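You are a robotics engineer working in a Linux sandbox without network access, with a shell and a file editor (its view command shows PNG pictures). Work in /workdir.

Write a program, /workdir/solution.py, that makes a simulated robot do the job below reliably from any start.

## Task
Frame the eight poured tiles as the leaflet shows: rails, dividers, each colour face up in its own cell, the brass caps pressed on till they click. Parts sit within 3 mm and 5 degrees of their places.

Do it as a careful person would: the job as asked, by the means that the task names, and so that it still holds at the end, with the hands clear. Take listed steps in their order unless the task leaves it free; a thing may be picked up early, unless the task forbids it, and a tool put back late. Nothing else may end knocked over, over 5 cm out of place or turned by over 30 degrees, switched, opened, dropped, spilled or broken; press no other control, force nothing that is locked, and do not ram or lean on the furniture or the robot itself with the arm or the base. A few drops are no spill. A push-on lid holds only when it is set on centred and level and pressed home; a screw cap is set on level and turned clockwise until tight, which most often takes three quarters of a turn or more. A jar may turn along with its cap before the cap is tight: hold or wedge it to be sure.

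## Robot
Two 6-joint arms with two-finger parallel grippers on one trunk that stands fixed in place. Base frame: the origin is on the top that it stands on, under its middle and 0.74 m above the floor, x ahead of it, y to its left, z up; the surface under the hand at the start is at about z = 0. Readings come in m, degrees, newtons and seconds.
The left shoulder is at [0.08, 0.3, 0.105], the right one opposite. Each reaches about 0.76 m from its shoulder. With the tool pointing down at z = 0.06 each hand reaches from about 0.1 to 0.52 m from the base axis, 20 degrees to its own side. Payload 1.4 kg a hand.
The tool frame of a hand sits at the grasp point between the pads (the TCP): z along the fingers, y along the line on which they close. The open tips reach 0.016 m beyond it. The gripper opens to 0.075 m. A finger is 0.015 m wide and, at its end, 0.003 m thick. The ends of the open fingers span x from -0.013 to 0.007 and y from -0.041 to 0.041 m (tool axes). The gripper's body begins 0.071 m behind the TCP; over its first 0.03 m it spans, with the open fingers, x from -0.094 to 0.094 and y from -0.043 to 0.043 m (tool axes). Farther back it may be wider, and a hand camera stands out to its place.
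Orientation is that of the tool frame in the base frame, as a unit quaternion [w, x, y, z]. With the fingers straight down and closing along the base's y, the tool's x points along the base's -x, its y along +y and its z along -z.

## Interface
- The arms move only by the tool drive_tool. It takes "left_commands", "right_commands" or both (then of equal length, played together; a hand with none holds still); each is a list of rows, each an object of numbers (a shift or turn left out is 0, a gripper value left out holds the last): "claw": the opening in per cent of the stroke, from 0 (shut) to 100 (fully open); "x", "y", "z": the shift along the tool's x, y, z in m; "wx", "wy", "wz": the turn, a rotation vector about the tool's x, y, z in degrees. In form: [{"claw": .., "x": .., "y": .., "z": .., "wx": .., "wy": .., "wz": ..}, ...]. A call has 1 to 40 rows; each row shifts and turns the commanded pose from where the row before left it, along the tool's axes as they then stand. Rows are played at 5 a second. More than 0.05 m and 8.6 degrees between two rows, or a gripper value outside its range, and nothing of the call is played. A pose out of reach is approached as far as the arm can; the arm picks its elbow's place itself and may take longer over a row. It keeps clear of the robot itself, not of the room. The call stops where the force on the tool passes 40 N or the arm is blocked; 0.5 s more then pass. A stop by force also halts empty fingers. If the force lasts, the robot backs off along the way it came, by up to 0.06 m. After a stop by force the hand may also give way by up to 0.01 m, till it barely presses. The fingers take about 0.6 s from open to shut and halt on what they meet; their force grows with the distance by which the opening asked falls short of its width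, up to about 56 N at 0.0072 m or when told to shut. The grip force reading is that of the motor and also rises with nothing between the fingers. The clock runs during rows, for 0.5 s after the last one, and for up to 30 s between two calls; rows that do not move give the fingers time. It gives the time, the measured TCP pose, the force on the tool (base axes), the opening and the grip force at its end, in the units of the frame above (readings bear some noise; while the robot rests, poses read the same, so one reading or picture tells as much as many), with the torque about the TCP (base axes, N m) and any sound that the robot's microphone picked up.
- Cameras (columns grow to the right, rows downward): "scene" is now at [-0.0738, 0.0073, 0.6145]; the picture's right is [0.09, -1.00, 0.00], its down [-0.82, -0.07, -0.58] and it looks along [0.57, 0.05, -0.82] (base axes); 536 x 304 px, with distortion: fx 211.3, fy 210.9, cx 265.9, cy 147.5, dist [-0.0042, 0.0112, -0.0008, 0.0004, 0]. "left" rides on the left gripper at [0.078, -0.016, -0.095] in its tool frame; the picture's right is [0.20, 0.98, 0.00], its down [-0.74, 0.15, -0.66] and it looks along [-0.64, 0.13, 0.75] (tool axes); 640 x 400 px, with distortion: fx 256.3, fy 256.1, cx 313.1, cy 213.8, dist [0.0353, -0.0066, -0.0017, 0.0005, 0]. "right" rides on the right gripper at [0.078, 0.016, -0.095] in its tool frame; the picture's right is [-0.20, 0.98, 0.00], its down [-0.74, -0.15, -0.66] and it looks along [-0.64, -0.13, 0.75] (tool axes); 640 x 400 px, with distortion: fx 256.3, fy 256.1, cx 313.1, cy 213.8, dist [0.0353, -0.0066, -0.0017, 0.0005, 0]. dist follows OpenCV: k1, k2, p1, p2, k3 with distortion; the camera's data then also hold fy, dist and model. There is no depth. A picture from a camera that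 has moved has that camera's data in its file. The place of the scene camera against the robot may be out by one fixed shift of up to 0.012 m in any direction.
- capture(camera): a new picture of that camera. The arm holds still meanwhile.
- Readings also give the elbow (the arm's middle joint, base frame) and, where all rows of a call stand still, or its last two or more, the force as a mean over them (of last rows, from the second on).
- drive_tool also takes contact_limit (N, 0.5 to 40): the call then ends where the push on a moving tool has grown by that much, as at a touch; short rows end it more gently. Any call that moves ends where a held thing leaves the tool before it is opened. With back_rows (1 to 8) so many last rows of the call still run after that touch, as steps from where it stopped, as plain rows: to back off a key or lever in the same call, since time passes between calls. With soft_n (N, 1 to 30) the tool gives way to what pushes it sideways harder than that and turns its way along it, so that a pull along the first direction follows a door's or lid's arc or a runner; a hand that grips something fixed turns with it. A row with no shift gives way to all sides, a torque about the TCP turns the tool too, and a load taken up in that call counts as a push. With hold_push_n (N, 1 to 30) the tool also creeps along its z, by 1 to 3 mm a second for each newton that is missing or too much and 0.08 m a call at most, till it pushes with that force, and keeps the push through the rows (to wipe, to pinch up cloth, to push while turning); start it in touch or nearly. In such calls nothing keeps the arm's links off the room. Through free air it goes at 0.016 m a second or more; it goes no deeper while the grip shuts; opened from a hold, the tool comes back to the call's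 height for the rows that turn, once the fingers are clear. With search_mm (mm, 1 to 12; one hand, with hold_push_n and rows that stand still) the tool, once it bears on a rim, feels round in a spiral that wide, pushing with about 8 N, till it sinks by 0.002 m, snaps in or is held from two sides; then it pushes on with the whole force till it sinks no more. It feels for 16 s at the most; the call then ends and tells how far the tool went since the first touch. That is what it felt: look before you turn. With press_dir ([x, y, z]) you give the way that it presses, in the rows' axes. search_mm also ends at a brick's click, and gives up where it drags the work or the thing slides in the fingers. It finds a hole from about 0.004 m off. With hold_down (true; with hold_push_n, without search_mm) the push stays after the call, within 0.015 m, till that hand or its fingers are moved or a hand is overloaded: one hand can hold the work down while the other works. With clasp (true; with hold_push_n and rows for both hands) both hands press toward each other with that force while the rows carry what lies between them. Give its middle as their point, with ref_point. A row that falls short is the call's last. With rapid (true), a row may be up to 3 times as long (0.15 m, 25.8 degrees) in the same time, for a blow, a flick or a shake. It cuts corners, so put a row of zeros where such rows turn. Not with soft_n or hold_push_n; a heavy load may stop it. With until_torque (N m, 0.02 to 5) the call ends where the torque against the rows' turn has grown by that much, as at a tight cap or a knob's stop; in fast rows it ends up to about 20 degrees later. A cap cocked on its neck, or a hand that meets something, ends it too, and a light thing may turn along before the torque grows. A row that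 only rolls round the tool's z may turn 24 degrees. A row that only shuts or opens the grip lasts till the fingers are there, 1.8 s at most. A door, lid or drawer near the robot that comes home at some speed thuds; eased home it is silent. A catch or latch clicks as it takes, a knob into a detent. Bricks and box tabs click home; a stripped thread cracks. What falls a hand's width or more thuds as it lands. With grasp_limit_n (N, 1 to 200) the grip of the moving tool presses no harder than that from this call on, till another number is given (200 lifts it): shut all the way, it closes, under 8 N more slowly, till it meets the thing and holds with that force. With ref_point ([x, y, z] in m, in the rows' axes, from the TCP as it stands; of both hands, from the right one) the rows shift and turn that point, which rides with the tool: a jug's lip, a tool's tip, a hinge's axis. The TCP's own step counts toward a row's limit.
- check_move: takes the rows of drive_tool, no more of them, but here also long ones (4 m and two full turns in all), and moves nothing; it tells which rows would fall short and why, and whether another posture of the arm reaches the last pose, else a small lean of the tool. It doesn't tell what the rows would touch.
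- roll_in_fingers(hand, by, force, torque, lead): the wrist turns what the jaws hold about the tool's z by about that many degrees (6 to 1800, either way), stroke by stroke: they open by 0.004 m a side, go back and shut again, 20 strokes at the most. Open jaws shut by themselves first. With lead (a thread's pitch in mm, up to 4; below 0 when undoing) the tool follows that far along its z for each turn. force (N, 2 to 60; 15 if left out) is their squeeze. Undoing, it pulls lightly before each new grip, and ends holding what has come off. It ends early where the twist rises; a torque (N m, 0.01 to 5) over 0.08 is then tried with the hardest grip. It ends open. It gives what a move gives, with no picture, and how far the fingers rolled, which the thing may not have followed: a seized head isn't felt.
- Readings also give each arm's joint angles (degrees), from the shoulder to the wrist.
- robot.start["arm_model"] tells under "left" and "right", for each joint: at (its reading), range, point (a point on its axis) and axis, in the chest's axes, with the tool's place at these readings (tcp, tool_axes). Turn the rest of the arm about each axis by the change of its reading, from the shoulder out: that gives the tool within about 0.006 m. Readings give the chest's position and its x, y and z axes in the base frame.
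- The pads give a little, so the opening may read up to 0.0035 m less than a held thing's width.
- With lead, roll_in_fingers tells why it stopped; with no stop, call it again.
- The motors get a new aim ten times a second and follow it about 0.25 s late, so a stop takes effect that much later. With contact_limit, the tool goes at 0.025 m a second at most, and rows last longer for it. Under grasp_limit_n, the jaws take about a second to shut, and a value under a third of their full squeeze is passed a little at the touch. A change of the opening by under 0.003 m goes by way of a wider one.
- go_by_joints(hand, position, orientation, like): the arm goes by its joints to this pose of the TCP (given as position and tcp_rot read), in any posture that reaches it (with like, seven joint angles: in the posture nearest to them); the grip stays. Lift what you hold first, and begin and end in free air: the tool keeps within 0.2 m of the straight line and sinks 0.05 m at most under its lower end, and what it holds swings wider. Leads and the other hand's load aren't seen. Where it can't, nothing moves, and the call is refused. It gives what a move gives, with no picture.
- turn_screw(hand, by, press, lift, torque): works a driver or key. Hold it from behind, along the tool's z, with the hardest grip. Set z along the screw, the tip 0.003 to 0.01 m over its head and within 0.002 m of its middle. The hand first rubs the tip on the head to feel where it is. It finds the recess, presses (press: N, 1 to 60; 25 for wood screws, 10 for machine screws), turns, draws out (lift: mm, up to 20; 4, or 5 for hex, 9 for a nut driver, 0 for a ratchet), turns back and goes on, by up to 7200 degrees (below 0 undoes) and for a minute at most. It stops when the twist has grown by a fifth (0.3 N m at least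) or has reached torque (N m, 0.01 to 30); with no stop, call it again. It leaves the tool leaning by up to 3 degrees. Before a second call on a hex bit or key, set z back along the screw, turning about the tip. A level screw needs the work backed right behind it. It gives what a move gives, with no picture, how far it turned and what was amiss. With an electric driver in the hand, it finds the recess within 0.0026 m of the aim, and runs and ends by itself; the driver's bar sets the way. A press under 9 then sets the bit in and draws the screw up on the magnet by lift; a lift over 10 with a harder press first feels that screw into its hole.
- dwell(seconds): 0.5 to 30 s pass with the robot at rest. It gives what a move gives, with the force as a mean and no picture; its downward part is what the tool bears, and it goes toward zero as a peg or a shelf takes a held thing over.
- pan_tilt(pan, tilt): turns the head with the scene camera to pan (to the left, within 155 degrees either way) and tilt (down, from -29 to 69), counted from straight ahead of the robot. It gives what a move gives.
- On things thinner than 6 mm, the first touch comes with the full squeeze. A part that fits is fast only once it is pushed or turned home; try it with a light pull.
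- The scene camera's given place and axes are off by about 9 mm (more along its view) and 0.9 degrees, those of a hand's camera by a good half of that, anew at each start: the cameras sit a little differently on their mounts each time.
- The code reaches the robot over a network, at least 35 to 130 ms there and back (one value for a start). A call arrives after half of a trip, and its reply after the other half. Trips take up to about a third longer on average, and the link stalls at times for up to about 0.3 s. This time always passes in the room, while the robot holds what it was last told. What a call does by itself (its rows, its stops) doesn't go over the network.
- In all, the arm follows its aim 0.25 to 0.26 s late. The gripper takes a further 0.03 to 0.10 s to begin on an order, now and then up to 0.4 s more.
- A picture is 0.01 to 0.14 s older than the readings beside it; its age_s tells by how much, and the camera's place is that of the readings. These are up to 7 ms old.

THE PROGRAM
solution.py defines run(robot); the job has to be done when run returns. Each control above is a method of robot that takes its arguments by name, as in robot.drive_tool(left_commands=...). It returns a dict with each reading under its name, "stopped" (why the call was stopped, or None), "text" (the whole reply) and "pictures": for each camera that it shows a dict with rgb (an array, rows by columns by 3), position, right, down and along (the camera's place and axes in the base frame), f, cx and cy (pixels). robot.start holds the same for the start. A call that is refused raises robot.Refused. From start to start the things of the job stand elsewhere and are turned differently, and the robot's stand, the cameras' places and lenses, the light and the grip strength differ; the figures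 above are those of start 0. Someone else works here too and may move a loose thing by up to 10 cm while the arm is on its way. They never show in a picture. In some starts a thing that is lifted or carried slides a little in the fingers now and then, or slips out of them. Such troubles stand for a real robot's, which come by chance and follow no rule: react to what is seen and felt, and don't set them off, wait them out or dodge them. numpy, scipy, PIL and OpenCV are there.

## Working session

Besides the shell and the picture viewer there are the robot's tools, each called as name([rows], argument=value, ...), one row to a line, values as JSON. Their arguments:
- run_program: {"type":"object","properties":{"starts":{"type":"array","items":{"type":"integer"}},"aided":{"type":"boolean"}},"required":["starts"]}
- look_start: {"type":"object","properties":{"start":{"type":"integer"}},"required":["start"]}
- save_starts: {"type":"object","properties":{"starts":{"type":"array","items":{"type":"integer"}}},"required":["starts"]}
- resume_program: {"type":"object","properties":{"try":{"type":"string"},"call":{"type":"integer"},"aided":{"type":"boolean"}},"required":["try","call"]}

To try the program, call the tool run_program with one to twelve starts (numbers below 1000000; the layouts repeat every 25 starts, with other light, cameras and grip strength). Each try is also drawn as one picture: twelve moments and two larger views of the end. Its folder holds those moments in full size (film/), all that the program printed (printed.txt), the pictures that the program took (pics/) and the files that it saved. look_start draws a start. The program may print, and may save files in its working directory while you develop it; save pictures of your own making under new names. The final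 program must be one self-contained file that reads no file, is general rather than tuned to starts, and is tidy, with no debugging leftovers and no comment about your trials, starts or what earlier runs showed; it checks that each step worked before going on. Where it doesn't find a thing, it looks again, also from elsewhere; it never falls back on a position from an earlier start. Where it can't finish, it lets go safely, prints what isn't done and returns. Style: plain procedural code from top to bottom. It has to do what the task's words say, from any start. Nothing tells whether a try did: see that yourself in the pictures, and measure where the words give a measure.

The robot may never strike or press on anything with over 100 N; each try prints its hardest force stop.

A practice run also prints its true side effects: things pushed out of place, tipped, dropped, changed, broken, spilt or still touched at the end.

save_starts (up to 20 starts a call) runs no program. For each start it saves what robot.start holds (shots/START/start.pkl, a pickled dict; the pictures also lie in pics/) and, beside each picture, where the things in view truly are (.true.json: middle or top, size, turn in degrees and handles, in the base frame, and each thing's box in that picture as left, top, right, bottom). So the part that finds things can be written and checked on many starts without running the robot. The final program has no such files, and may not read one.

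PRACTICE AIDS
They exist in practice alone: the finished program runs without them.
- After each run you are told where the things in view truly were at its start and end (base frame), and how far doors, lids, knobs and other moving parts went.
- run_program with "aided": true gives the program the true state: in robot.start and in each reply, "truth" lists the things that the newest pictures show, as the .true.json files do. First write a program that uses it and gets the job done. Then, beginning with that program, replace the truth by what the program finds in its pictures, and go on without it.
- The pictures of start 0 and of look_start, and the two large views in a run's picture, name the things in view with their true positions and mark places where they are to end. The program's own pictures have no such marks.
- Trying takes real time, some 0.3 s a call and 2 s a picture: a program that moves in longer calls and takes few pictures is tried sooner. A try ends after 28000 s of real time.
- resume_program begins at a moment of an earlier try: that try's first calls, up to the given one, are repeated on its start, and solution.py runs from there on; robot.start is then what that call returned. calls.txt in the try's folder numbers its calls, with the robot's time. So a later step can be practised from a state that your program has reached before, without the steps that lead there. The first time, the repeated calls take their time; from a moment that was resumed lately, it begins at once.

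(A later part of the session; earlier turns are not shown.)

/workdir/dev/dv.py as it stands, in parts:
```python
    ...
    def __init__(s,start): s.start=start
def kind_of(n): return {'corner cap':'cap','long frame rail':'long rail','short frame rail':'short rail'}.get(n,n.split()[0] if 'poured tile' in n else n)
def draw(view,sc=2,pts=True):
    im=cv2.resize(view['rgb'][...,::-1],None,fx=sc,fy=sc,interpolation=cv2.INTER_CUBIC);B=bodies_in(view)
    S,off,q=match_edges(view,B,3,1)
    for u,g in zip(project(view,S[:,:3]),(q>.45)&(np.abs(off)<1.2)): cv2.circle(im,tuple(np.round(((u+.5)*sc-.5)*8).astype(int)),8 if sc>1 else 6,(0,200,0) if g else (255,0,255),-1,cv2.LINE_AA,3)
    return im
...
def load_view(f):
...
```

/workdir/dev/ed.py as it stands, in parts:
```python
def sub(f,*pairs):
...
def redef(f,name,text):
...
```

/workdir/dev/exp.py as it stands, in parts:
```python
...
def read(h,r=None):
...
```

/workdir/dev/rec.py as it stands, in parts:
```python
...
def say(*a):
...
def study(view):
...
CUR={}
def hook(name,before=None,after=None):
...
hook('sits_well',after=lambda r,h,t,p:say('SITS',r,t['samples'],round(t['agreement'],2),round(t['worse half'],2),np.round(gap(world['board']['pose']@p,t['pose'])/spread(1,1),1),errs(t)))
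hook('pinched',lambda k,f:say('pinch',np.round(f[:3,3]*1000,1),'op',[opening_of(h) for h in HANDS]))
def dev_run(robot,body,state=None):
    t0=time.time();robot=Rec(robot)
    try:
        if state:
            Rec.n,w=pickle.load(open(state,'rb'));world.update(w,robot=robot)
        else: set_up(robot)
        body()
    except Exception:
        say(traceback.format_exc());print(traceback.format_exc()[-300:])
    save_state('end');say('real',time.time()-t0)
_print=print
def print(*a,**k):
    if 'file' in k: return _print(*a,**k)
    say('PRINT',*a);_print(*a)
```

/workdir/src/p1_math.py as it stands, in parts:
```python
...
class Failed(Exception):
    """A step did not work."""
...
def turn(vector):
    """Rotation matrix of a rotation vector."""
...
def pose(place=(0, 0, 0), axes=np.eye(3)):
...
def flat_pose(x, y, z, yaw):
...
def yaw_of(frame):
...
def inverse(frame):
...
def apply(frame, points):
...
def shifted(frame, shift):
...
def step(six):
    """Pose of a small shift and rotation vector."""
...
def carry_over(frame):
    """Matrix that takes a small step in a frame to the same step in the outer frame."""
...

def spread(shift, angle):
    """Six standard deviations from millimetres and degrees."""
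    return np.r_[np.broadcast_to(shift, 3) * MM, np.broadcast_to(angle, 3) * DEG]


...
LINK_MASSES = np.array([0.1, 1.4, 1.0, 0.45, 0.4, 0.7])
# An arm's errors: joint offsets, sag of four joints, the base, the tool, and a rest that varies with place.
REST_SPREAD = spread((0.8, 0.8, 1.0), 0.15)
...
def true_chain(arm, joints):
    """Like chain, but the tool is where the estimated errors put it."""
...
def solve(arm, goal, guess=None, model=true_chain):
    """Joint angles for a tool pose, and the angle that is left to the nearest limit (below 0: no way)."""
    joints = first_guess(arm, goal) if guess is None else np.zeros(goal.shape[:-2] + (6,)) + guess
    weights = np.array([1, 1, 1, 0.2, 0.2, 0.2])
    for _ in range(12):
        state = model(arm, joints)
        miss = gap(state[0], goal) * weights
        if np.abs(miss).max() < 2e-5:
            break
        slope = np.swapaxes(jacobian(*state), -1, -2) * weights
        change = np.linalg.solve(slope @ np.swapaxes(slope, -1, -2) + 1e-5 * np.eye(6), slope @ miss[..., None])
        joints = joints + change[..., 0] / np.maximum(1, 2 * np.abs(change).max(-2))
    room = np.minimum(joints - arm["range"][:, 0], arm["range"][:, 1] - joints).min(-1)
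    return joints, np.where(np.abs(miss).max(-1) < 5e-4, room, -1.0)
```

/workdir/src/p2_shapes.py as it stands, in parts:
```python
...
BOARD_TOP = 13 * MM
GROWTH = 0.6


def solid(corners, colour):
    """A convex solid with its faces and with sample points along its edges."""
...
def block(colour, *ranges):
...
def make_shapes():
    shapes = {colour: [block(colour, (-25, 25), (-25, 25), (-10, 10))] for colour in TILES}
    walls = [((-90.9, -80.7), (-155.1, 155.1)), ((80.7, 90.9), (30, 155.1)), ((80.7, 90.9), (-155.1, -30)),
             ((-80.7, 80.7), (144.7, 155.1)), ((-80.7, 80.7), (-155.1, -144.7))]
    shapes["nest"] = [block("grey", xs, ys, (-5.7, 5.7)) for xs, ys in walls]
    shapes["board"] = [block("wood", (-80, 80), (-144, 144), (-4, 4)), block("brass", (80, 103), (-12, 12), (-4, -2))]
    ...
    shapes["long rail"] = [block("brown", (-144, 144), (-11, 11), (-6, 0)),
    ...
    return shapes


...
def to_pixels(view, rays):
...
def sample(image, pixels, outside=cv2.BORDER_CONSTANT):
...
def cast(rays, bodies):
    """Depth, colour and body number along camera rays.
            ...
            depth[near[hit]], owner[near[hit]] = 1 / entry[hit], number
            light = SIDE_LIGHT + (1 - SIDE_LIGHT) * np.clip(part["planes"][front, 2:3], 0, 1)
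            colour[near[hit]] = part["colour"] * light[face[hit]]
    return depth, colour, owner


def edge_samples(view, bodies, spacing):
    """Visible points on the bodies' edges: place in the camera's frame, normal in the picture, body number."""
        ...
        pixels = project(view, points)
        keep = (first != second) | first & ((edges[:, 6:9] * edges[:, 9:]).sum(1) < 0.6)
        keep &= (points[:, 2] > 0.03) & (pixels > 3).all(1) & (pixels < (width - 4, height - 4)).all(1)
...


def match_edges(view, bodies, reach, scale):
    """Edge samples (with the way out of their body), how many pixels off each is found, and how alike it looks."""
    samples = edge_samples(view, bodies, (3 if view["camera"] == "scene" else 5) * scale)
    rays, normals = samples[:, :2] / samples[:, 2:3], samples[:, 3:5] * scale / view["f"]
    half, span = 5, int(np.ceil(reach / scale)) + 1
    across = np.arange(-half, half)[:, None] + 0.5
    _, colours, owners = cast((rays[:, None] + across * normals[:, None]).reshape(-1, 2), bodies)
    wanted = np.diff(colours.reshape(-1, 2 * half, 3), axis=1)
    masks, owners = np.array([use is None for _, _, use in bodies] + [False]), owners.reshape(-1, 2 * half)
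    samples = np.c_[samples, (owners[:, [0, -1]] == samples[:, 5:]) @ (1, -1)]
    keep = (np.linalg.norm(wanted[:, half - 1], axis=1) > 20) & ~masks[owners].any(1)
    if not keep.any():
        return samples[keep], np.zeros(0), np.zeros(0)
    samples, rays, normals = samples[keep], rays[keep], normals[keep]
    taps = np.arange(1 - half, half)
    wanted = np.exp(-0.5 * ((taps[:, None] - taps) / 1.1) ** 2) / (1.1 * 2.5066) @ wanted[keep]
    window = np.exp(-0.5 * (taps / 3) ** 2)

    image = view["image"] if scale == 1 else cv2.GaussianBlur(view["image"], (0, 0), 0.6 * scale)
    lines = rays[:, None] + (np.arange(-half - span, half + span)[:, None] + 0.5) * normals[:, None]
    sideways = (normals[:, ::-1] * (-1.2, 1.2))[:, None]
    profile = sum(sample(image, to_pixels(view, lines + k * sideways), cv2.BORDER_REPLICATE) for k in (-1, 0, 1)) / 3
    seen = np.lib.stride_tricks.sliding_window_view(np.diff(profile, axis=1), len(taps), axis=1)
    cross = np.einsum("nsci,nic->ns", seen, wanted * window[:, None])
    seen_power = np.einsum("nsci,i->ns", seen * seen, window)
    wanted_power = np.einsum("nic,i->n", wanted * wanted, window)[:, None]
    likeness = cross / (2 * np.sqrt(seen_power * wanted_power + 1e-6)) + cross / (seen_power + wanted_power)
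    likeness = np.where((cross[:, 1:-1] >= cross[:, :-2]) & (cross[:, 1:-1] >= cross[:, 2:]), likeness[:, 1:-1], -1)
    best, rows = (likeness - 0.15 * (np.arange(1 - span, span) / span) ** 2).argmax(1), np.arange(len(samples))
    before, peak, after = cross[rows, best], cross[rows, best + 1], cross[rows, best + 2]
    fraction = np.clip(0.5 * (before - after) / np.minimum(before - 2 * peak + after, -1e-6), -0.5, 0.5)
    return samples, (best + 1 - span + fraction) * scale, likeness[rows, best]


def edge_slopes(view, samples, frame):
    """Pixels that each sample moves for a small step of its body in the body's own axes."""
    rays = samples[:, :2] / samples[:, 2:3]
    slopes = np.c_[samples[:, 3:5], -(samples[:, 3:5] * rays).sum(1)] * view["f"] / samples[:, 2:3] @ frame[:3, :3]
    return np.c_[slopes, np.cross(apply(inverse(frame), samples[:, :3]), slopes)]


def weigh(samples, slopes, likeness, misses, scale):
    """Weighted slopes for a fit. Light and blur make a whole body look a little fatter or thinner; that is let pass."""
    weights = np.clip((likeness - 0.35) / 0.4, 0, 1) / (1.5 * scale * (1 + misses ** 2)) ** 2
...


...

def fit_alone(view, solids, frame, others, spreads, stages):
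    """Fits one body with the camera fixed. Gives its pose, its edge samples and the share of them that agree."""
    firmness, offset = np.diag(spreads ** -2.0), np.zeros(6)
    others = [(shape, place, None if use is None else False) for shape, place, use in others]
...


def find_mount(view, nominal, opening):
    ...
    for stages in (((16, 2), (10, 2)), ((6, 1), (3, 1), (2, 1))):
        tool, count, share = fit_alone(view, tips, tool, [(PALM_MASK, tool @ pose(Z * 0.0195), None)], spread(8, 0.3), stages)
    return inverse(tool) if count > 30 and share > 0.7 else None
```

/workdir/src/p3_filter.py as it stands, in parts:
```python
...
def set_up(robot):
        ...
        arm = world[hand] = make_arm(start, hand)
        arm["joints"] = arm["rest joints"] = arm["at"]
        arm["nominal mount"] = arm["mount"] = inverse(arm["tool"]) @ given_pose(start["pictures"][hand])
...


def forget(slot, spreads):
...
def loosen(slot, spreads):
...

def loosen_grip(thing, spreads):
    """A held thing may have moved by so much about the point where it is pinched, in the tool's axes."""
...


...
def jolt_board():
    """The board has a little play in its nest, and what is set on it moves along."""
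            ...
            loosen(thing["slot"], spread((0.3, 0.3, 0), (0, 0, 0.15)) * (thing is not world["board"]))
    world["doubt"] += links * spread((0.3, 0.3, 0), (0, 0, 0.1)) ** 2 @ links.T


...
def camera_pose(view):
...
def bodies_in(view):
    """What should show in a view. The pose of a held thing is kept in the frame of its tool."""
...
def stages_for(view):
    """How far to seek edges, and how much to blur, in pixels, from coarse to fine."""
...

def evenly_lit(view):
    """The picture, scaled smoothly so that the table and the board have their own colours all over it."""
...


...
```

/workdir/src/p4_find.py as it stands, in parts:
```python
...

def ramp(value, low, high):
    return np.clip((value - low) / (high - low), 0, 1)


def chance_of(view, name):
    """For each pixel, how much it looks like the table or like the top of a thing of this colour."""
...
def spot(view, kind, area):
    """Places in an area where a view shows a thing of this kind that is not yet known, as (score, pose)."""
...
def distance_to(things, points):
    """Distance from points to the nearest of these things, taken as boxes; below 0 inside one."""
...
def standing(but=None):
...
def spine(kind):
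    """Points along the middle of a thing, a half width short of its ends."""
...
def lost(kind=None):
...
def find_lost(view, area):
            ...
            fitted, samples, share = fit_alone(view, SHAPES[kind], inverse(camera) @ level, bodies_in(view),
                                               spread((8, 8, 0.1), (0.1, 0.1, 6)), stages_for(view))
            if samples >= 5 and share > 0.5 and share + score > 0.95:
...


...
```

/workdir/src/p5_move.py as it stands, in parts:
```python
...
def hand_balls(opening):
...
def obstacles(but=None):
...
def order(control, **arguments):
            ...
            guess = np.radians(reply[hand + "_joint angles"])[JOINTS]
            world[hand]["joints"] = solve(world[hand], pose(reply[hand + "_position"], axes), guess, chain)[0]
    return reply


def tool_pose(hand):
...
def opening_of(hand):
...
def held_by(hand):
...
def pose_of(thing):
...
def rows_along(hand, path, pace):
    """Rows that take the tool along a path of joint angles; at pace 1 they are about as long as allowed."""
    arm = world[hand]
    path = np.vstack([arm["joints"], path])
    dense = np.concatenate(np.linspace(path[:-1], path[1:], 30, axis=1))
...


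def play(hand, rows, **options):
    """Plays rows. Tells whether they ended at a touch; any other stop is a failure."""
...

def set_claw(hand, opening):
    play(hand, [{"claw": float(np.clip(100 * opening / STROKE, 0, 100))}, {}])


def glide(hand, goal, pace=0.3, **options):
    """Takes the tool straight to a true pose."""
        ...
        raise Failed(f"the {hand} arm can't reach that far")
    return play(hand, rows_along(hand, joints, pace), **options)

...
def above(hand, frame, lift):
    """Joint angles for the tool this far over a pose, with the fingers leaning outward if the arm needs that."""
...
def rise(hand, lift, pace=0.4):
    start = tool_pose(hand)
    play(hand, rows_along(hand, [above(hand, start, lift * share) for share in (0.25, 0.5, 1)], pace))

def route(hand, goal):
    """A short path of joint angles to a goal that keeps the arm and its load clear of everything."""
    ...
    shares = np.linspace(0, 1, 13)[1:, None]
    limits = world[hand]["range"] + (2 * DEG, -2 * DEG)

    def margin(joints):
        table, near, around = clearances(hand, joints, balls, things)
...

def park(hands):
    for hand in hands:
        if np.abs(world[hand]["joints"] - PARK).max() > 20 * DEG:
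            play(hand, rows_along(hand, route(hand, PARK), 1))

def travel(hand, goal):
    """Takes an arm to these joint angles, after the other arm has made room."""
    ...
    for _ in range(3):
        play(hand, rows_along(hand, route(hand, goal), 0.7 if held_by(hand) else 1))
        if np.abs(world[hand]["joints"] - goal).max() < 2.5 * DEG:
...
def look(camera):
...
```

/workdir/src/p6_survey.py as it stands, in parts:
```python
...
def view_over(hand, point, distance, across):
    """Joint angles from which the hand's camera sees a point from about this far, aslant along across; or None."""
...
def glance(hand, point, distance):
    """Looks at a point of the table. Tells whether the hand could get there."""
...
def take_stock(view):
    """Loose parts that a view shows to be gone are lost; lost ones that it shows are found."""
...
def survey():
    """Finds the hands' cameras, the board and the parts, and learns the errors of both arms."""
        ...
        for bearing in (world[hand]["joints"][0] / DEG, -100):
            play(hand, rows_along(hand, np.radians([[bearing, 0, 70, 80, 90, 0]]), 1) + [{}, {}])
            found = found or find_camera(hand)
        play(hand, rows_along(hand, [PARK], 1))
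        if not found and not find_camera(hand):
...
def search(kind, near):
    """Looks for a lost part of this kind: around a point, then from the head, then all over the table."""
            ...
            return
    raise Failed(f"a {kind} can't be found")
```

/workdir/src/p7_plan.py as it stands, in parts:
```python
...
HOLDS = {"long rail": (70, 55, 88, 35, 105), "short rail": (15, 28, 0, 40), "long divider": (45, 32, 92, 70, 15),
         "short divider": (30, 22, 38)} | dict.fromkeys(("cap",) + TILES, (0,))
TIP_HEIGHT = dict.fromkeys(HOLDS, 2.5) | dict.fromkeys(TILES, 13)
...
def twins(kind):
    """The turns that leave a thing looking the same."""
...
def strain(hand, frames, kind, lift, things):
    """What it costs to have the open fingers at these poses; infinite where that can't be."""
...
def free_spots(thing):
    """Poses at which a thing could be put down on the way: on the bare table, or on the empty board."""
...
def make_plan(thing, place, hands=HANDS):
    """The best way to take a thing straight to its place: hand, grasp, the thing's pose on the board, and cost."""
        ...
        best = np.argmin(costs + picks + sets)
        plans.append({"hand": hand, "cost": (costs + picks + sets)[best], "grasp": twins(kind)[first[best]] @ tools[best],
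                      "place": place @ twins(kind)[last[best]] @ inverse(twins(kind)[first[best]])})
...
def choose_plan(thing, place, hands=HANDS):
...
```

View /workdir/pics/m.png

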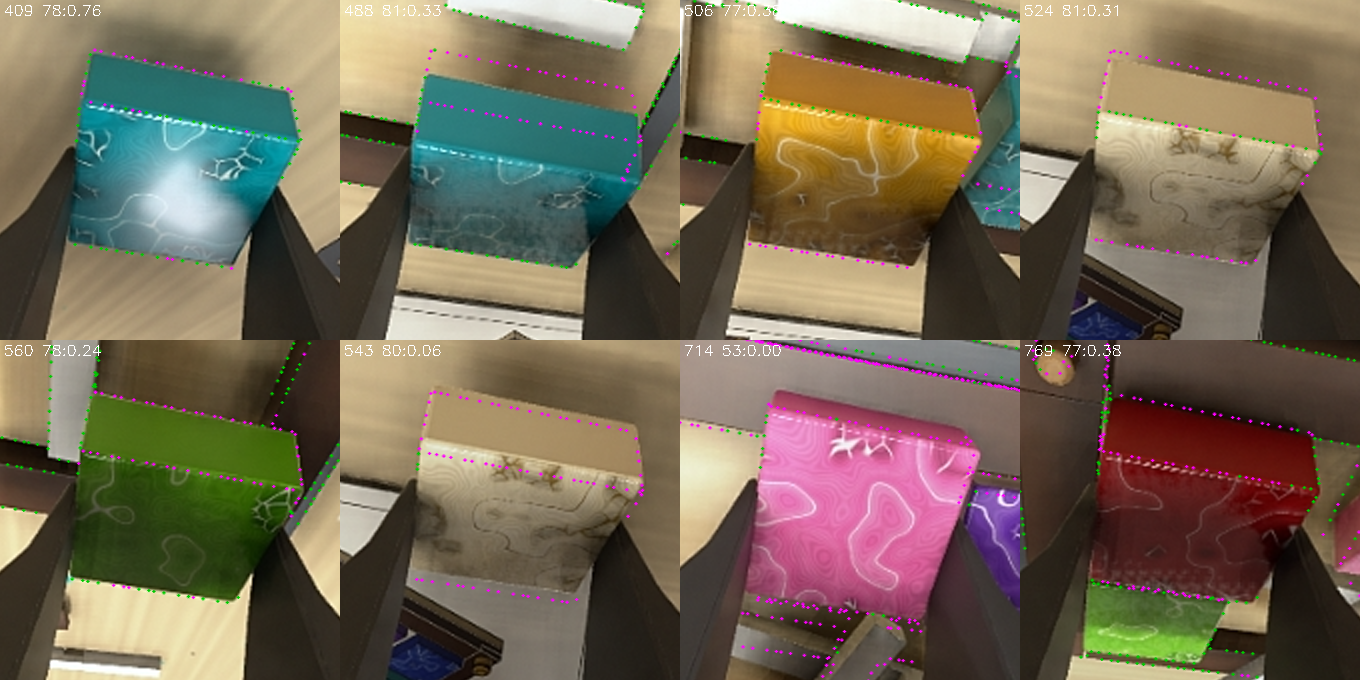

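```bash
cd /workdir; export OPENBLAS_NUM_THREADS=1; cat > /tmp/e.py <<'E'
exec(open('/workdir/dev/ed.py').read())
redef('p2','match_edges','''
def match_edges(view, bodies, reach, scale):
    """Edge samples (with the way out of their body), how many pixels off each is found, and how alike it looks.

    The hand's shadow changes colours, so close to it a lone edge may also match any sharp edge, as second best.
    """
    samples = edge_samples(view, bodies, (3 if view["camera"] == "scene" else 5) * scale)
    rays, normals = samples[:, :2] / samples[:, 2:3], samples[:, 3:5] * scale / view["f"]
    half, span = 5, int(np.ceil(reach / scale)) + 1
    across = np.arange(-half, half)[:, None] + 0.5
    _, colours, owners = cast((rays[:, None] + across * normals[:, None]).reshape(-1, 2), bodies)
    steps = np.diff(colours.reshape(-1, 2 * half, 3), axis=1)
    masks, owners = np.array([use is None for _, _, use in bodies] + [False]), owners.reshape(-1, 2 * half)
    samples = np.c_[samples, (owners[:, [0, -1]] == samples[:, 5:]) @ (1, -1)]
    heights = np.linalg.norm(steps, axis=2)
    lone = ((heights[:, 1:-1] > 20).sum(1) == 1) & (samples[:, 2] < 0.2)
    keep = (heights[:, half - 1] > 20) & ~masks[owners].any(1)
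    if not keep.any():
        return samples[keep], np.zeros(0), np.zeros(0)
    samples, rays, normals = samples[keep], rays[keep], normals[keep]
    taps = np.arange(1 - half, half)
    blur = np.exp(-0.5 * ((taps[:, None] - taps) / 1.1) ** 2) / (1.1 * 2.5066)
    wanted, plain, window = blur @ steps[keep], blur[half - 1], np.exp(-0.5 * (taps / 3) ** 2)

    image = view["image"] if scale == 1 else cv2.GaussianBlur(view["image"], (0, 0), 0.6 * scale)
    lines = rays[:, None] + (np.arange(-half - span, half + span)[:, None] + 0.5) * normals[:, None]
    sideways = (normals[:, ::-1] * (-1.2, 1.2))[:, None]
    profile = sum(sample(image, to_pixels(view, lines + k * sideways), cv2.BORDER_REPLICATE) for k in (-1, 0, 1)) / 3
    seen = np.lib.stride_tricks.sliding_window_view(np.diff(profile, axis=1), len(taps), axis=1)
    seen_power = np.einsum("nsci,i->ns", seen * seen, window) + 1e-3
    wanted_power, plain_power = np.einsum("nic,i->n", wanted * wanted, window)[:, None], plain ** 2 @ window
    cross, sharp = np.einsum("nsci,nic->ns", seen, wanted * window[:, None]), np.linalg.norm(seen @ (plain * window), axis=2)
    likeness = np.hstack([
        cross / (2 * np.sqrt(seen_power * wanted_power)) + cross / (seen_power + wanted_power),
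        0.75 * sharp / np.sqrt(seen_power * plain_power) * ramp(sharp / plain_power, 6, 22) * lone[keep, None]])
    cross, offsets = np.hstack([cross, sharp]), np.tile(np.arange(-span, span + 1), 2)
    peaks = (cross >= np.roll(cross, 1, 1)) & (cross >= np.roll(cross, -1, 1)) & (np.abs(offsets) < span)
    likeness = np.where(peaks, likeness, -1)
    best, rows = (likeness - 0.15 * (offsets / span) ** 2).argmax(1), np.arange(len(samples))
    before, peak, after = cross[rows, best - 1], cross[rows, best], cross[rows, best + 1]
    fraction = np.clip(0.5 * (before - after) / np.minimum(before - 2 * peak + after, -1e-6), -0.5, 0.5)
    return samples, (offsets[best] + fraction) * scale, likeness[rows, best]
''')
redef('p4','ramp','')
sub('p1','def spread(','''def ramp(value, low, high):
    return np.clip((value - low) / (high - low), 0, 1)


def spread(''')
E
python3 /tmp/e.py; python3 crop.py 013 tile 70 3 3 409 506 524 560 543 769; cat > t3.py <<'E'
exec(open('dev/dv.py').read())
for n in (130,147,186,193,488,714):
    v=load_view(f'runs/013_start100/view_{n:04d}.pkl');study(v);print(n,[(t['kind'],t['samples'],round(t['agreement'],2)) for t in world['things'] if t['samples']>15 and (t['kind']=='cap' or t['state'] in HANDS)])
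E
python3 t3.py
```

```text
130 [('cap', np.int64(19), np.float64(0.95))]
147 [('cap', np.int64(20), np.float64(0.7)), ('cap', np.int64(21), np.float64(1.0))]
186 [('cap', np.int64(20), np.float64(0.8)), ('cap', np.int64(26), np.float64(0.58))]
193 [('cap', np.int64(20), np.float64(0.75)), ('cap', np.int64(28), np.float64(0.61))]
488 [('teal', np.int64(81), np.float64(0.33))]
714 [('pink', np.int64(53), np.float64(0.68))]
```

View /workdir/pics/m.png

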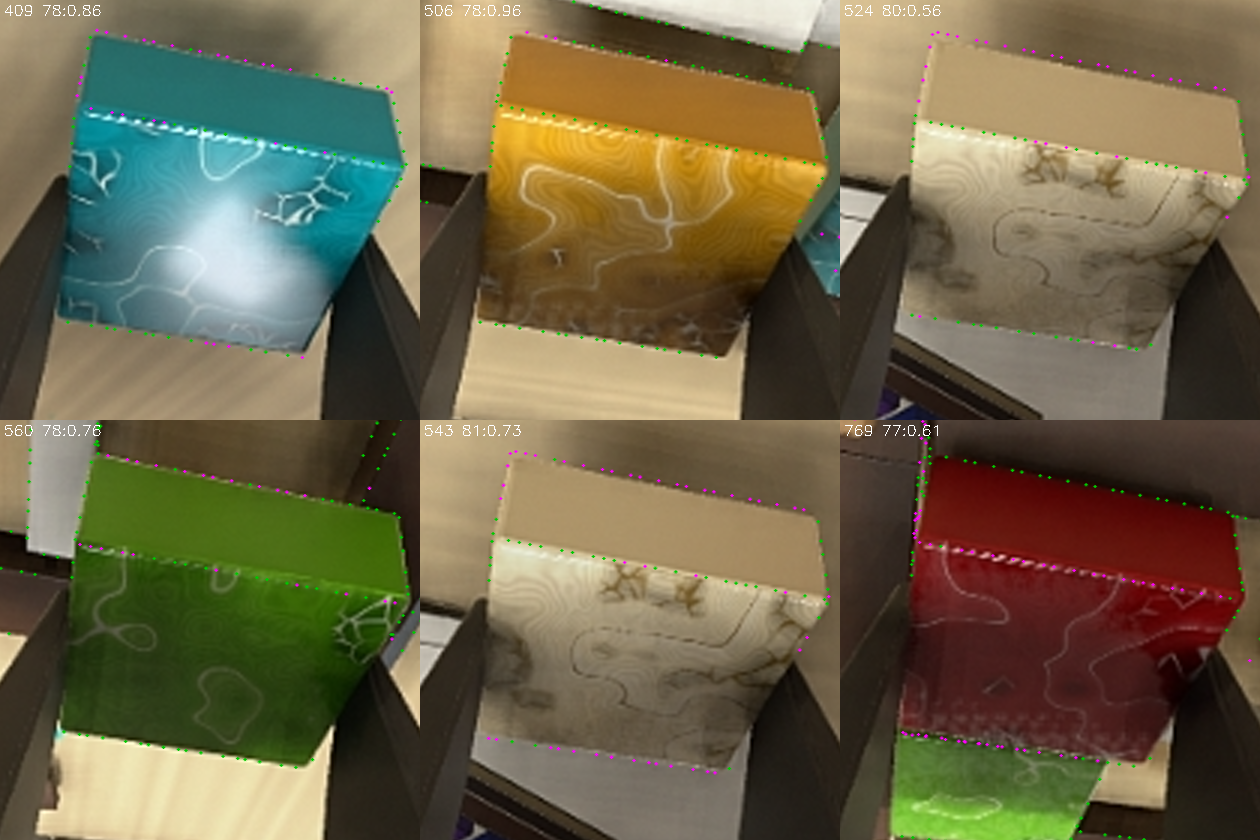

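```bash
cd /workdir; export OPENBLAS_NUM_THREADS=1; cat > /tmp/e.py <<'E'
exec(open('/workdir/dev/ed.py').read())
sub('p2','''    shapes = {colour: [block(colour, (-25, 25), (-25, 25), (-10, 10))] for colour in TILES}
''','''    rounded = [np.multiply(signs, np.array([25, 25, 10]) - TILE_BEVEL * (1 - axis))
               for signs in itertools.product((-1, 1), repeat=3) for axis in (X, Y, Z)]
    shapes = {colour: [solid(rounded, colour)] for colour in TILES}
''','GROWTH = 0.6\n','TILE_BEVEL = 1.0\n# Pixels by which light and blur may make a whole body look fatter or thinner.\nGROWTH = 0.6\n',
'''            light = SIDE_LIGHT + (1 - SIDE_LIGHT) * np.clip(part["planes"][front, 2:3], 0, 1)
''','''            light = np.where(part["planes"][front, 2:3] > 0.5, 1, SIDE_LIGHT)
''','.sum(1) < 0.6)','.sum(1) < 0.75)','''"""Weighted slopes for a fit. Light and blur make a whole body look a little fatter or thinner; that is let pass."""''',
'''"""Weighted slopes for a fit that lets each body grow or shrink a little."""''')
E
python3 /tmp/e.py; cat > cal7.py <<'E'
exec(open('dev/dv.py').read())
import collections
G=collections.defaultdict(list)
for f in sorted(glob.glob('runs/013_start100/view_*.pkl')):
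    v,w=pickle.load(open(f,'rb'));n=int(f[-8:-4])
    if v['camera']=='scene' or n>215 and any(t['state'] in HANDS for t in w['things']): continue
    v=load_view(f)
    if not study(v) or v['agreement']<.8: continue
    B=bodies_in(v);S,m,q=match_edges(v,B,3,1)
    for n,(sol,fr,t) in enumerate(B):
        if not t or t['state']!='loose' or t['agreement']<.6 or t['kind'] in('cap','long rail'): continue
        k=(S[:,5]==n)&(q>.55)
        L=apply(inverse(fr),S[k,:3])*1000;sl=edge_slopes(v,S[k],fr)[:,:3]/1000
        kind='tile' if t['kind'] in TILES else t['kind']
        eye=inverse(fr)[:3,3]*1000
        C=np.vstack([p['corners'] for p in sol])*1000
        for l,mm,s_,d in zip(L,m[k],sl,S[k,2]):
            on=[np.abs(C[:,i]-l[i]).min()<.01 for i in range(3)]
            if sum(on)!=2: continue
            ax=int(np.argmax(np.abs(l[:2]))) if not on[2] else 0 if on[0] else 1
            if abs(s_[ax])<.8: continue
            facing=(eye[ax]-l[ax])*l[ax]>0
            G[(kind,'xy'[ax] if kind!='tile' else 'x',round(abs(l[ax]),1),round(l[2],1) if on[2] else 99,'front' if facing else 'back')].append((mm/s_[ax]*np.sign(l[ax]),abs(s_[ax])))
for k,g in sorted(G.items()):
    g=np.array(g);a=g[g[:,1]>1.4];b=g[g[:,1]<=1.4]
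    if len(g)>40: print(*k,*[f"| {np.median(x[:,0]):.2f}mm {np.median(x[:,0]*x[:,1]):.2f}px n{len(x)}" if len(x)>10 else '| -' for x in (a,b)])
E
time python3 cal7.py
```

```text
long divider x 6.5 -0.0 back | - | -0.12mm -0.12px n55
long divider x 6.5 5.0 back | - | -0.14mm -0.13px n48
long divider x 6.5 5.0 front | - | -0.02mm -0.02px n50
long divider x 57.5 0.0 front | - | 0.16mm 0.20px n65
long divider x 57.5 5.0 front | - | 0.09mm 0.11px n61
long divider x 121.5 -5.0 front | 0.08mm 0.20px n37 | -0.11mm -0.15px n14
long divider x 121.5 5.0 front | -0.05mm -0.08px n40 | -0.08mm -0.11px n12
long divider x 121.5 99 front | -0.18mm -0.27px n45 | -0.14mm -0.18px n21
long divider y 6.0 -5.0 front | 0.05mm 0.09px n87 | -0.08mm -0.08px n746
long divider y 6.0 0.0 back | - | -0.12mm -0.11px n76
long divider y 6.0 0.0 front | - | 0.30mm 0.29px n134
long divider y 6.0 5.0 back | 0.08mm 0.17px n63 | 0.17mm 0.16px n554
long divider y 6.0 5.0 front | 0.07mm 0.14px n74 | 0.17mm 0.17px n610
short divider x 57.5 -5.0 front | -0.03mm -0.05px n58 | -0.07mm -0.08px n31
short divider x 57.5 5.0 back | -0.21mm -0.36px n12 | -0.09mm -0.09px n108
short divider x 57.5 5.0 front | 0.08mm 0.11px n50 | 0.15mm 0.20px n33
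short divider x 57.5 99 back | -0.05mm -0.09px n14 | -0.18mm -0.18px n94
short divider x 57.5 99 front | 0.02mm 0.02px n31 | -0.08mm -0.09px n39
short divider y 6.0 -5.0 front | 0.00mm 0.01px n563 | 0.09mm 0.09px n329
short divider y 6.0 0.0 front | -0.09mm -0.18px n226 | 0.15mm 0.19px n97
short divider y 6.0 5.0 back | 0.05mm 0.10px n634 | 0.17mm 0.17px n300
short divider y 6.0 5.0 front | 0.05mm 0.11px n704 | 0.06mm 0.05px n369
short rail x 80.0 0.0 front | -0.20mm -0.50px n25 | -0.53mm -0.63px n24
short rail x 80.0 6.0 back | 0.33mm 0.63px n12 | -0.04mm -0.04px n57
short rail x 80.0 6.0 front | -0.00mm -0.01px n39 | 0.21mm 0.24px n39
short rail y 11.0 -6.0 front | -0.10mm -0.17px n332 | -0.22mm -0.27px n249
short rail y 11.0 0.0 front | 0.29mm 0.42px n117 | -0.22mm -0.24px n82
short rail y 11.0 6.0 back | -0.04mm -0.07px n304 | -0.13mm -0.14px n400
short rail y 11.0 6.0 front | 0.06mm 0.11px n424 | 0.21mm 0.24px n322
tile x 24.0 -10.0 front | 0.11mm 0.16px n59 | 0.18mm 0.17px n136
tile x 24.0 10.0 back | 0.22mm 0.32px n28 | 0.07mm 0.07px n500
tile x 25.0 -9.0 front | 0.18mm 0.32px n556 | 0.20mm 0.22px n427
tile x 25.0 9.0 back | 0.03mm 0.06px n530 | 0.05mm 0.06px n326
tile x 25.0 9.0 front | -0.39mm -0.68px n533 | -0.41mm -0.44px n388
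tile x 25.0 99 back | 0.00mm 0.01px n156 | -0.03mm -0.04px n177
tile x 25.0 99 front | 0.07mm 0.11px n122 | 0.03mm 0.03px n195
real	1m2.702s
user	0m57.175s
sys	0m3.787s
```

```bash
cd /workdir; export OPENBLAS_NUM_THREADS=1; cat > /tmp/e.py <<'E'
exec(open('/workdir/dev/ed.py').read())
sub('p2','TILE_BEVEL = 1.0','TILE_BEVEL = 0.8',
'def fit_alone(view, solids, frame, others, spreads, stages):','def fit_alone(view, solids, frame, others, doubt, stages):',
'firmness, offset = np.diag(spreads ** -2.0), np.zeros(6)','firmness, offset = np.linalg.inv(doubt), np.zeros(6)',
'''        tool, count, share = fit_alone(view, tips, tool, [(PALM_MASK, tool @ pose(Z * 0.0195), None)], spread(8, 0.3), stages)
''','''        palm = PALM_MASK, tool @ pose(Z * 0.0195), None
        tool, count, share = fit_alone(view, tips, tool, [palm], np.diag(spread(8, 0.3) ** 2), stages)
''')
sub('p4','spread((8, 8, 0.1), (0.1, 0.1, 6)), stages_for(view))','np.diag(spread((8, 8, 0.1), (0.1, 0.1, 6)) ** 2), stages_for(view))')
sub('p1','''    room = np.minimum(joints - arm["range"][:, 0], arm["range"][:, 1] - joints).min(-1)
''','''    room = np.minimum(joints - arm["range"][:, 0], arm["range"][:, 1] - joints).min(-1)
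    room = np.minimum(room, (joints[..., 2] - LEAST_ELBOW) / 3)
''','''# An arm's errors:''','''# An arm that is stretched farther reads its own friction as a large force.
LEAST_ELBOW = 37.5 * DEG
# An arm's errors:''')
sub('p3','arm["joints"] = arm["rest joints"] = arm["at"]','arm["joints"] = arm["aim"] = arm["rest joints"] = arm["at"]',
'world["doubt"] += links * spread((0.3, 0.3, 0), (0, 0, 0.1))','world["doubt"] += links * spread((0.45, 0.45, 0), (0, 0, 0.15))')
redef('p3','loosen_grip','''
def grip_doubt(thing, spreads):
    """Doubt of a held thing that may have moved by so much about the point where it is pinched, in the tool's axes."""
    link = carry_over(inverse(thing["pose"]) @ pose(Z * 0.011))
    return link * spreads ** 2 @ link.T


def loosen_grip(thing, spreads):
    world["doubt"][np.ix_(thing["slot"], thing["slot"])] += grip_doubt(thing, spreads)
''')
sub('p3','def evenly_lit(','''def refit(view, thing, doubt, tries):
    """Seeks a thing within this doubt from many starts, and moves it if it clearly fits better there."""
    outer = inverse(world[thing["state"]]["mount"] if thing["state"] in HANDS else camera_pose(view))
    shape, others = SHAPES[thing["kind"]], [body for body in bodies_in(view) if body[2] is not thing]
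    shifts = world["random"].multivariate_normal(np.zeros(6), doubt, tries, method="cholesky")
    starts = outer @ thing["pose"] @ step(shifts)
    for stages, kept in ((((9, 1), (4, 1)), 4), (((6, 1), (3, 1), (3, 1)), 1)):
        fits = [fit_alone(view, shape, start, others, doubt / 6, stages) for start in starts]
        fits.sort(key=lambda fit: -fit[1] * fit[2] / (fit[1] + 3))
        starts = [fit[0] for fit in fits[:kept]]
    if fits[0][2] > max(thing["agreement"] + 0.12, 0.5):
        thing["pose"] = inverse(outer) @ fits[0][0]
        forget(thing["slot"], spread(0.05, 0.05))
        world["doubt"][np.ix_(thing["slot"], thing["slot"])] += doubt / 16
        study(view)


def evenly_lit(''')
sub('p5','''            world[hand]["joints"] = solve(world[hand], pose(reply[hand + "_position"], axes), guess, chain)[0]
''','''            world[hand]["joints"] = solve(world[hand], pose(reply[hand + "_position"], axes), guess, chain)[0]
            if reply["stopped"]:
                world[hand]["aim"] = world[hand]["joints"]
''','path = np.vstack([arm["joints"], path])','path = np.vstack([arm["aim"], path])',
'''def set_claw(''','''def follow(hand, path, pace, **options):
    """Moves along a path of joint angles. The arm ends a little off at random, so its aim follows only in part."""
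    arm = world[hand]
    far = np.abs(path[-1] - arm["aim"]).max() > 10 * DEG
    touched = play(hand, rows_along(hand, path, pace), **options)
    arm["aim"] = arm["joints"] if touched or far else path[-1] + 0.4 * (arm["joints"] - path[-1])
    return touched


def set_claw(''','return play(hand, rows_along(hand, joints, pace), **options)','return follow(hand, joints, pace, **options)',
'play(hand, rows_along(hand, [above(hand, start, lift * share) for share in (0.25, 0.5, 1)], pace))','follow(hand, [above(hand, start, lift * share) for share in (0.25, 0.5, 1)], pace)',
'play(hand, rows_along(hand, route(hand, PARK), 1))','follow(hand, route(hand, PARK), 1)',
'play(hand, rows_along(hand, route(hand, goal), 0.7 if held_by(hand) else 1))','follow(hand, route(hand, goal), 0.7 if held_by(hand) else 1)',
'''    limits = world[hand]["range"] + (2 * DEG, -2 * DEG)
''','''    limits = world[hand]["range"] + (2 * DEG, -2 * DEG)
    limits[2, 0] = PARK[2]
''','''        if np.abs(world[hand]["joints"] - PARK).max() > 20 * DEG:
''','''        if not is_parked(hand):
''','def park(','''def is_parked(hand):
    return np.abs(world[hand]["joints"] - PARK).max() < 20 * DEG


def park(''')
redef('p5','settle','')
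sub('p6','''            play(hand, rows_along(hand, np.radians([[bearing, 0, 70, 80, 90, 0]]), 1) + [{}, {}])
''','''            follow(hand, np.radians([[bearing, 0, 70, 80, 90, 0]]), 1)
            set_claw(hand, STROKE)
''','play(hand, rows_along(hand, [PARK], 1))','follow(hand, [PARK], 1)')
sub('p7','"short divider": (30, 22, 38)}','"short divider": (-17, -21, 22, 30, -30)}',
'''        plans.append({"hand": hand, "cost": (costs + picks + sets)[best], "grasp"''','''        cost = (costs + picks + sets)[best] + 0.3 * is_parked(hand)
        plans.append({"hand": hand, "cost": cost, "grasp"''')
E
python3 /tmp/e.py; cat > src/p8_skills.py <<'E'


# ---------------------------------------------------------------- picking

def corners_of(kind):
    return HALF[kind] * [(x, y, -1) for x in (-1, 1) for y in (-1, 1)]


def is_seen(thing):
    return thing["samples"] >= 4 and thing["agreement"] > 0.4


def is_gripped(hand, kind):
    return -3.5 * MM < opening_of(hand) - 2 * HALF[kind][1] < 2.5 * MM


def working_opening(thing, frame):
    """How far the fingers may open around a thing with the tool at this pose."""
    narrow = 2 * (HALF[thing["kind"]][1] + FINGER_GAP)
    balls = hand_balls(narrow)
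    near = (distance_to(obstacles(thing)[2:], apply(frame, balls[:, :3])) - balls[:, 3]).min()
    return narrow + 2 * np.clip((near - FINGER_GAP) / 2, 0, 3 * MM)


def lower(hand, goal, pace):
    """Lowers the tool to a pose, or till it touches. Friction may pass for a touch, so it goes on while it sinks."""
    for _ in range(3):
        height = tool_pose(hand)[2, 3]
        if not glide(hand, goal, pace, contact_limit=6) or tool_pose(hand)[2, 3] > height - MM:
            return
        if tool_pose(hand)[2, 3] < goal[2, 3] + 2 * MM:
            return


def approach(thing, place):
    """Goes over a thing with a plan that still fits after a close look, and gives that plan."""
    hands = HANDS
    for _ in range(4):
        plan, before = choose_plan(thing, place, hands), thing["pose"]
        if np.isinf(plan["cost"]):
            plan = choose_plan(thing, place)
        if np.isinf(plan["cost"]):
            any(glance(hand, before[:3, 3] * (1, 1, 0), 0.12) for hand in world["random"].permutation(HANDS))
            continue
        hands = (plan["hand"],)
        set_claw(plan["hand"], 2 * HALF[thing["kind"]][1] + 0.022)
        travel(plan["hand"], above(plan["hand"], before @ plan["grasp"], 0.05))
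        loosen(thing["slot"], spread((1, 1, 0), (0, 0, 1)))
        take_stock(look(plan["hand"]))
        if thing["state"] == "lost" or not is_seen(thing):
            thing["state"] = "lost"
            raise Failed(f"the {thing['kind']} is not where it was")
        if np.abs(gap(before, thing["pose"]) / spread(4, 4)).max() < 1:
            return plan
    raise Failed(f"there is no way to take the {thing['kind']}")


def pinched(kind, frame):
    """A thing's pose in the tool's frame once the fingers have squared it up between them."""
    across = max((frame @ twins(kind))[:, :3, 1], key=lambda axis: axis[1])
    return pose(frame[:3, 3] * (1, 0, 1), turn(np.cross(across, Y)) @ frame[:3, :3])


def pick(thing, plan):
    hand, kind = plan["hand"], thing["kind"]
    lift = HALF[kind][2] - apply(plan["grasp"], FINGER_BALLS[:2, :3])[:, 2].min() + 6 * MM
    set_claw(hand, working_opening(thing, thing["pose"] @ plan["grasp"]))
    follow(hand, [above(hand, thing["pose"] @ plan["grasp"], lift)], 0.5)
    look(hand)
    if not is_seen(thing):
        thing["state"] = "lost"
        raise Failed(f"the {kind} is not under the fingers")
    goal = thing["pose"] @ plan["grasp"]
    glide(hand, true_chain(world[hand], above(hand, goal, lift - 3 * MM))[0])
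    lower(hand, goal, 0.1)
    if tool_pose(hand)[2, 3] > goal[2, 3] + 3 * MM:
        raise Failed(f"the fingers did not get down around the {kind}")
    frame = inverse(tool_pose(hand)) @ thing["pose"]
    set_claw(hand, 0)
    if not is_gripped(hand, kind):
        thing["state"] = "lost"
        raise Failed(f"the fingers missed the {kind}")
    thing.update(state=hand, pose=pinched(kind, frame), usual=0.75)
    forget(thing["slot"], spread(0.05, 0.05))
    loosen_grip(thing, spread((0.6, 0.3, 0.5), (0.5, 0.6, 0.5)))
    rise(hand, 0.035)
    check_load(hand)


def check_load(hand):
    """Looks how the held thing sits in the fingers, since it may have slid."""
    thing = held_by(hand)
    if not is_gripped(hand, thing["kind"]):
        raise Failed(f"the {thing['kind']} slipped out")
    along, down = (0.2, 0.2) if thing["kind"] == "cap" else (0.6, 0.6) if thing["kind"] in TILES else (0.6, 0.2)
    loosen_grip(thing, spread((along, 0.05, down), (0.05, 0.6, 0.05)))
    view = look(hand)
    if thing["agreement"] < max(thing["usual"] - 0.17, 0.55):
        refit(view, thing, grip_doubt(thing, spread((4, 0.6, 3), (1, 7, 1))), 30)
    thing["usual"] = thing["agreement"]
    if not is_seen(thing):
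        raise Failed(f"the {thing['kind']} is not seen in the fingers")


# ---------------------------------------------------------------- setting down

def let_go(hand):
    thing = held_by(hand)
    thing.update(pose=pose_of(thing), state="loose")
    set_claw(hand, working_opening(thing, tool_pose(hand)))
    rise(hand, 0.04)


def put_down(hand, spot_pose, grasp):
    """Lays the held thing on a free spot."""
    thing = held_by(hand)
    travel(hand, above(hand, spot_pose @ grasp, 0.03))
    look(hand)
    lower(hand, shifted(spot_pose @ grasp, -Z * MM), 0.1)
    let_go(hand)
    lay(thing, flat_pose(*thing["pose"][:2, 3], spot_pose[2, 3], yaw_of(thing["pose"])), 3, 3)


def set_aside(hand):
    """Lays the held thing on the nearest free spot, as it sits in the fingers."""
    thing = held_by(hand)
    spots, grasp = free_spots(thing), inverse(thing["pose"])
    spots = (spots[:, None] @ twins(thing["kind"])).reshape(-1, 4, 4)
    costs = strain(hand, spots @ grasp, thing["kind"], 0.012, obstacles(thing))
    costs = costs + 10 * np.linalg.norm(spots[:, :3, 3] - pose_of(thing)[:3, 3], axis=1)
    if not np.isfinite(costs).any():
        raise Failed(f"there is no room for the {thing['kind']}")
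    put_down(hand, spots[costs.argmin()], grasp)


def target_of(thing, place):
    """Where a thing belongs. The parts that it has to fit between count as they really sit."""
    goal = world["board"]["pose"] @ place
    shifts, weights = np.zeros(3), np.full(3, 1e-6)
    for other in standing(thing)[2:]:
        touching = distance_to([other], apply(goal, np.vstack([spine(thing["kind"]), HALF[thing["kind"]] * (X, -X, Y, -Y)])))
        if other["state"] == "set" and other["kind"] not in TILES + ("cap",) and touching.min() < 4 * MM:
            own = inverse(world["board"]["pose"] @ other["place"])
            error = apply(other["pose"] @ own, goal[None, :3, 3])[0] - goal[:3, 3]
            binds = np.abs(other["pose"][:3, 1]) + 4 * (thing["kind"] == "short divider" and other["kind"] == "long divider")
            shifts, weights = shifts + error * binds, weights + binds
    if thing["kind"].endswith("rail") or thing["kind"] == "cap":
        return goal
    return shifted(goal, shifts / weights * (1, 1, 0))


def miss_of(thing, frame):
    """How far the lower corners of a thing are from those of a pose."""
    return apply(pose_of(thing), corners_of(thing["kind"])) - apply(frame, corners_of(thing["kind"]))


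def tool_for(thing, place, shift):
    """The tool's pose at which the held thing is this far from its place."""
    return shifted(target_of(thing, place), shift) @ inverse(thing["pose"])


def insert(thing, place):
    """Lowers the held thing into its place. Where it catches, it is lifted, looked at and tried again."""
    hand, entry = thing["state"], ENTRY[thing["kind"]] * MM
    travel(hand, above(hand, tool_for(thing, place, Z * 0), entry + 0.014))
    check_load(hand)
    height = entry
    for attempt in range(16):
        glide(hand, tool_for(thing, place, Z * (height + 3 * MM)))
        check_load(hand)
        scatter = world["random"].normal(size=3) * (1, 1, 0) * min(0.1 * attempt, 0.7) * MM
        lower(hand, tool_for(thing, place, scatter - Z * MM), 0.06)
        jolt_board()
        loosen_grip(thing, spread((0.3, 0, 0.3), (0, 1.5, 0)))
        check_load(hand)
        heights = miss_of(thing, target_of(thing, place))[:, 2]
        if heights.mean() < (5 if thing["kind"] == "cap" else 2.5) * MM and heights.max() < 6 * MM:
            return
        height = min(heights.max(), entry)
    raise Failed(f"the {thing['kind']} does not go in")


def set_in(thing, plan):
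    """Sets the held thing in its place."""
    hand, place, kind = plan["hand"], plan["place"], thing["kind"]
    insert(thing, place)
    if kind.endswith("rail"):
        away = world["board"]["pose"][:3, :3] @ np.sign(place[:3, 3] * (1, 1, 0))
        glide(hand, shifted(tool_pose(hand), 2 * MM * away))
        jolt_board()
    for _ in range(6 * (kind == "long divider")):
        if np.abs(miss_of(thing, target_of(thing, place)) @ thing_across(thing)).max() < 0.5 * MM:
            break
        glide(hand, tool_for(thing, place, Z * MM))
        check_load(hand)
    if kind == "cap":
        for force in (10, 16, 22, 28):
            glide(hand, shifted(tool_pose(hand), -Z * 0.025), 0.05, contact_limit=force)
            print(world["reply"]["text"][:0])
            check_load(hand)
    let_go(hand)
    if not sits_well(hand, thing, place):
        raise Failed(f"the {kind} does not sit right")


def thing_across(thing):
    return pose_of(thing)[:3, 1]


def sits_well(hand, thing, place):
    """Looks whether a thing lies in its place, and notes it as set if so. A bar is looked at from the side."""
    tie(thing, place, world["board"], spread((0.7, 0.7, 0.2), (0.2, 0.1, 0.03 / HALF[thing["kind"]][0])))
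    thing["place"] = place
    set_claw(hand, STROKE)
    if HALF[thing["kind"]][0] > 0.05:
        joints = view_over(hand, thing["pose"][:3, 3], 0.11, thing["pose"][:3, 1])
        if joints is not None:
            travel(hand, joints)
    view = look(hand)
    if not is_seen(thing) or thing["worse half"] < 0.5 or np.abs(miss_of(thing, world["board"]["pose"] @ place)).max() > 2.5 * MM:
        thing.update(state="loose", pose=shifted(thing["pose"], Z * 4 * MM))
        refit(view, thing, np.diag(spread(3, (3, 0.3 / HALF[thing["kind"]][0], 2)) ** 2), 30)
    return thing["state"] == "set"
E
sed -i '/print(world\["reply"\]/d' src/p8_skills.py
cat > src/p9_run.py <<'E'


# ---------------------------------------------------------------- the job

def loose(kind):
    return [thing for thing in standing() if thing["kind"] == kind and thing["state"] == "loose"]


def bring(kind, place):
    """Fills one place with a part of this kind."""
    if lost(kind):
        search(kind, lost(kind)[0]["pose"][:3, 3])
    if not loose(kind):
        raise Failed(f"a {kind} can't be found")
    thing = min(loose(kind), key=lambda thing: min(make_plan(thing, place)["cost"], 20) - 30 * (
        distance_to([world["nest"]], thing["pose"][:3, 3] * (1, 1, 0)) < 0))
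    for _ in range(4):
        plan = approach(thing, place)
        pick(thing, plan)
        if "place" in plan:
            return set_in(thing, plan)
        put_down(plan["hand"], plan["spot"], plan["grasp"])
    raise Failed(f"the {kind} did not get near its place")


def recover():
    """Gets both hands free and clear after a step has failed."""
    for hand in HANDS:
        thing = held_by(hand)
        if thing and not is_gripped(hand, thing["kind"]):
            thing.update(pose=pose_of(thing), state="lost")
        if tool_pose(hand)[2, 3] < 0.06:
            rise(hand, 0.03)
        if held_by(hand):
            set_aside(hand)


def fill(kind, place):
    for _ in range(6):
        try:
            return bring(kind, place)
        except (Failed, world["robot"].Refused) as trouble:
            print(f"Trying again: {trouble}")
            recover()
    raise Failed(f"the {kind} is not in its place")
E
python3 - <<'E'
exec(open('/workdir/dev/ed.py').read())
sub('p6','''            return
    raise Failed(f"a {kind} can't be found")
''','''            return
''')
s=open('dev/rec.py').read()
s=s.replace("hook('pinched'","hook('refit',lambda v,t,d,n:CUR.update(P=t['pose'],a=t['agreement']),lambda r,v,t,d,n:say('REFIT',t['kind'],round(CUR['a'],2),round(t['agreement'],2),np.round(gap(CUR['P'],t['pose'])/spread(1,1),1)))\nhook('pinched'")
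s=s.replace("say('PRINT',*a);_print(*a)","say('PRINT',*a)").replace("print(traceback.format_exc()[-300:])","_print(traceback.format_exc()[-150:])")
open('dev/rec.py','w').write(s)
E
cat > solution.py <<'E'
exec(open('/workdir/dev/dv.py').read())
exec(open('/workdir/dev/rec.py').read())
def body():
    survey()
    for places in STEPS[:2]:
        for kind,place in places: fill(kind,place)
    for kind,place in STEPS[2][:2]: fill(kind,place)
def run(robot):
    dev_run(robot,body)
E
python3 -c "
exec(open('dev/dv.py').read())
v=load_view('runs/013_start100/view_0488.pkl');study(v);t=held_by(v['camera']);P=t['pose'];print(t['agreement']);t0=time.time()
refit(v,t,grip_doubt(t,spread((4,.6,3),(1,7,1))),30);print(t['agreement'],gap(P,t['pose'])/spread(1,1),time.time()-t0)"
```

```text
0.358974358974359
0.9072164948453608 [-1.26  0.47 -4.6  -0.63 12.71 -0.67] 1.8978874683380127
```

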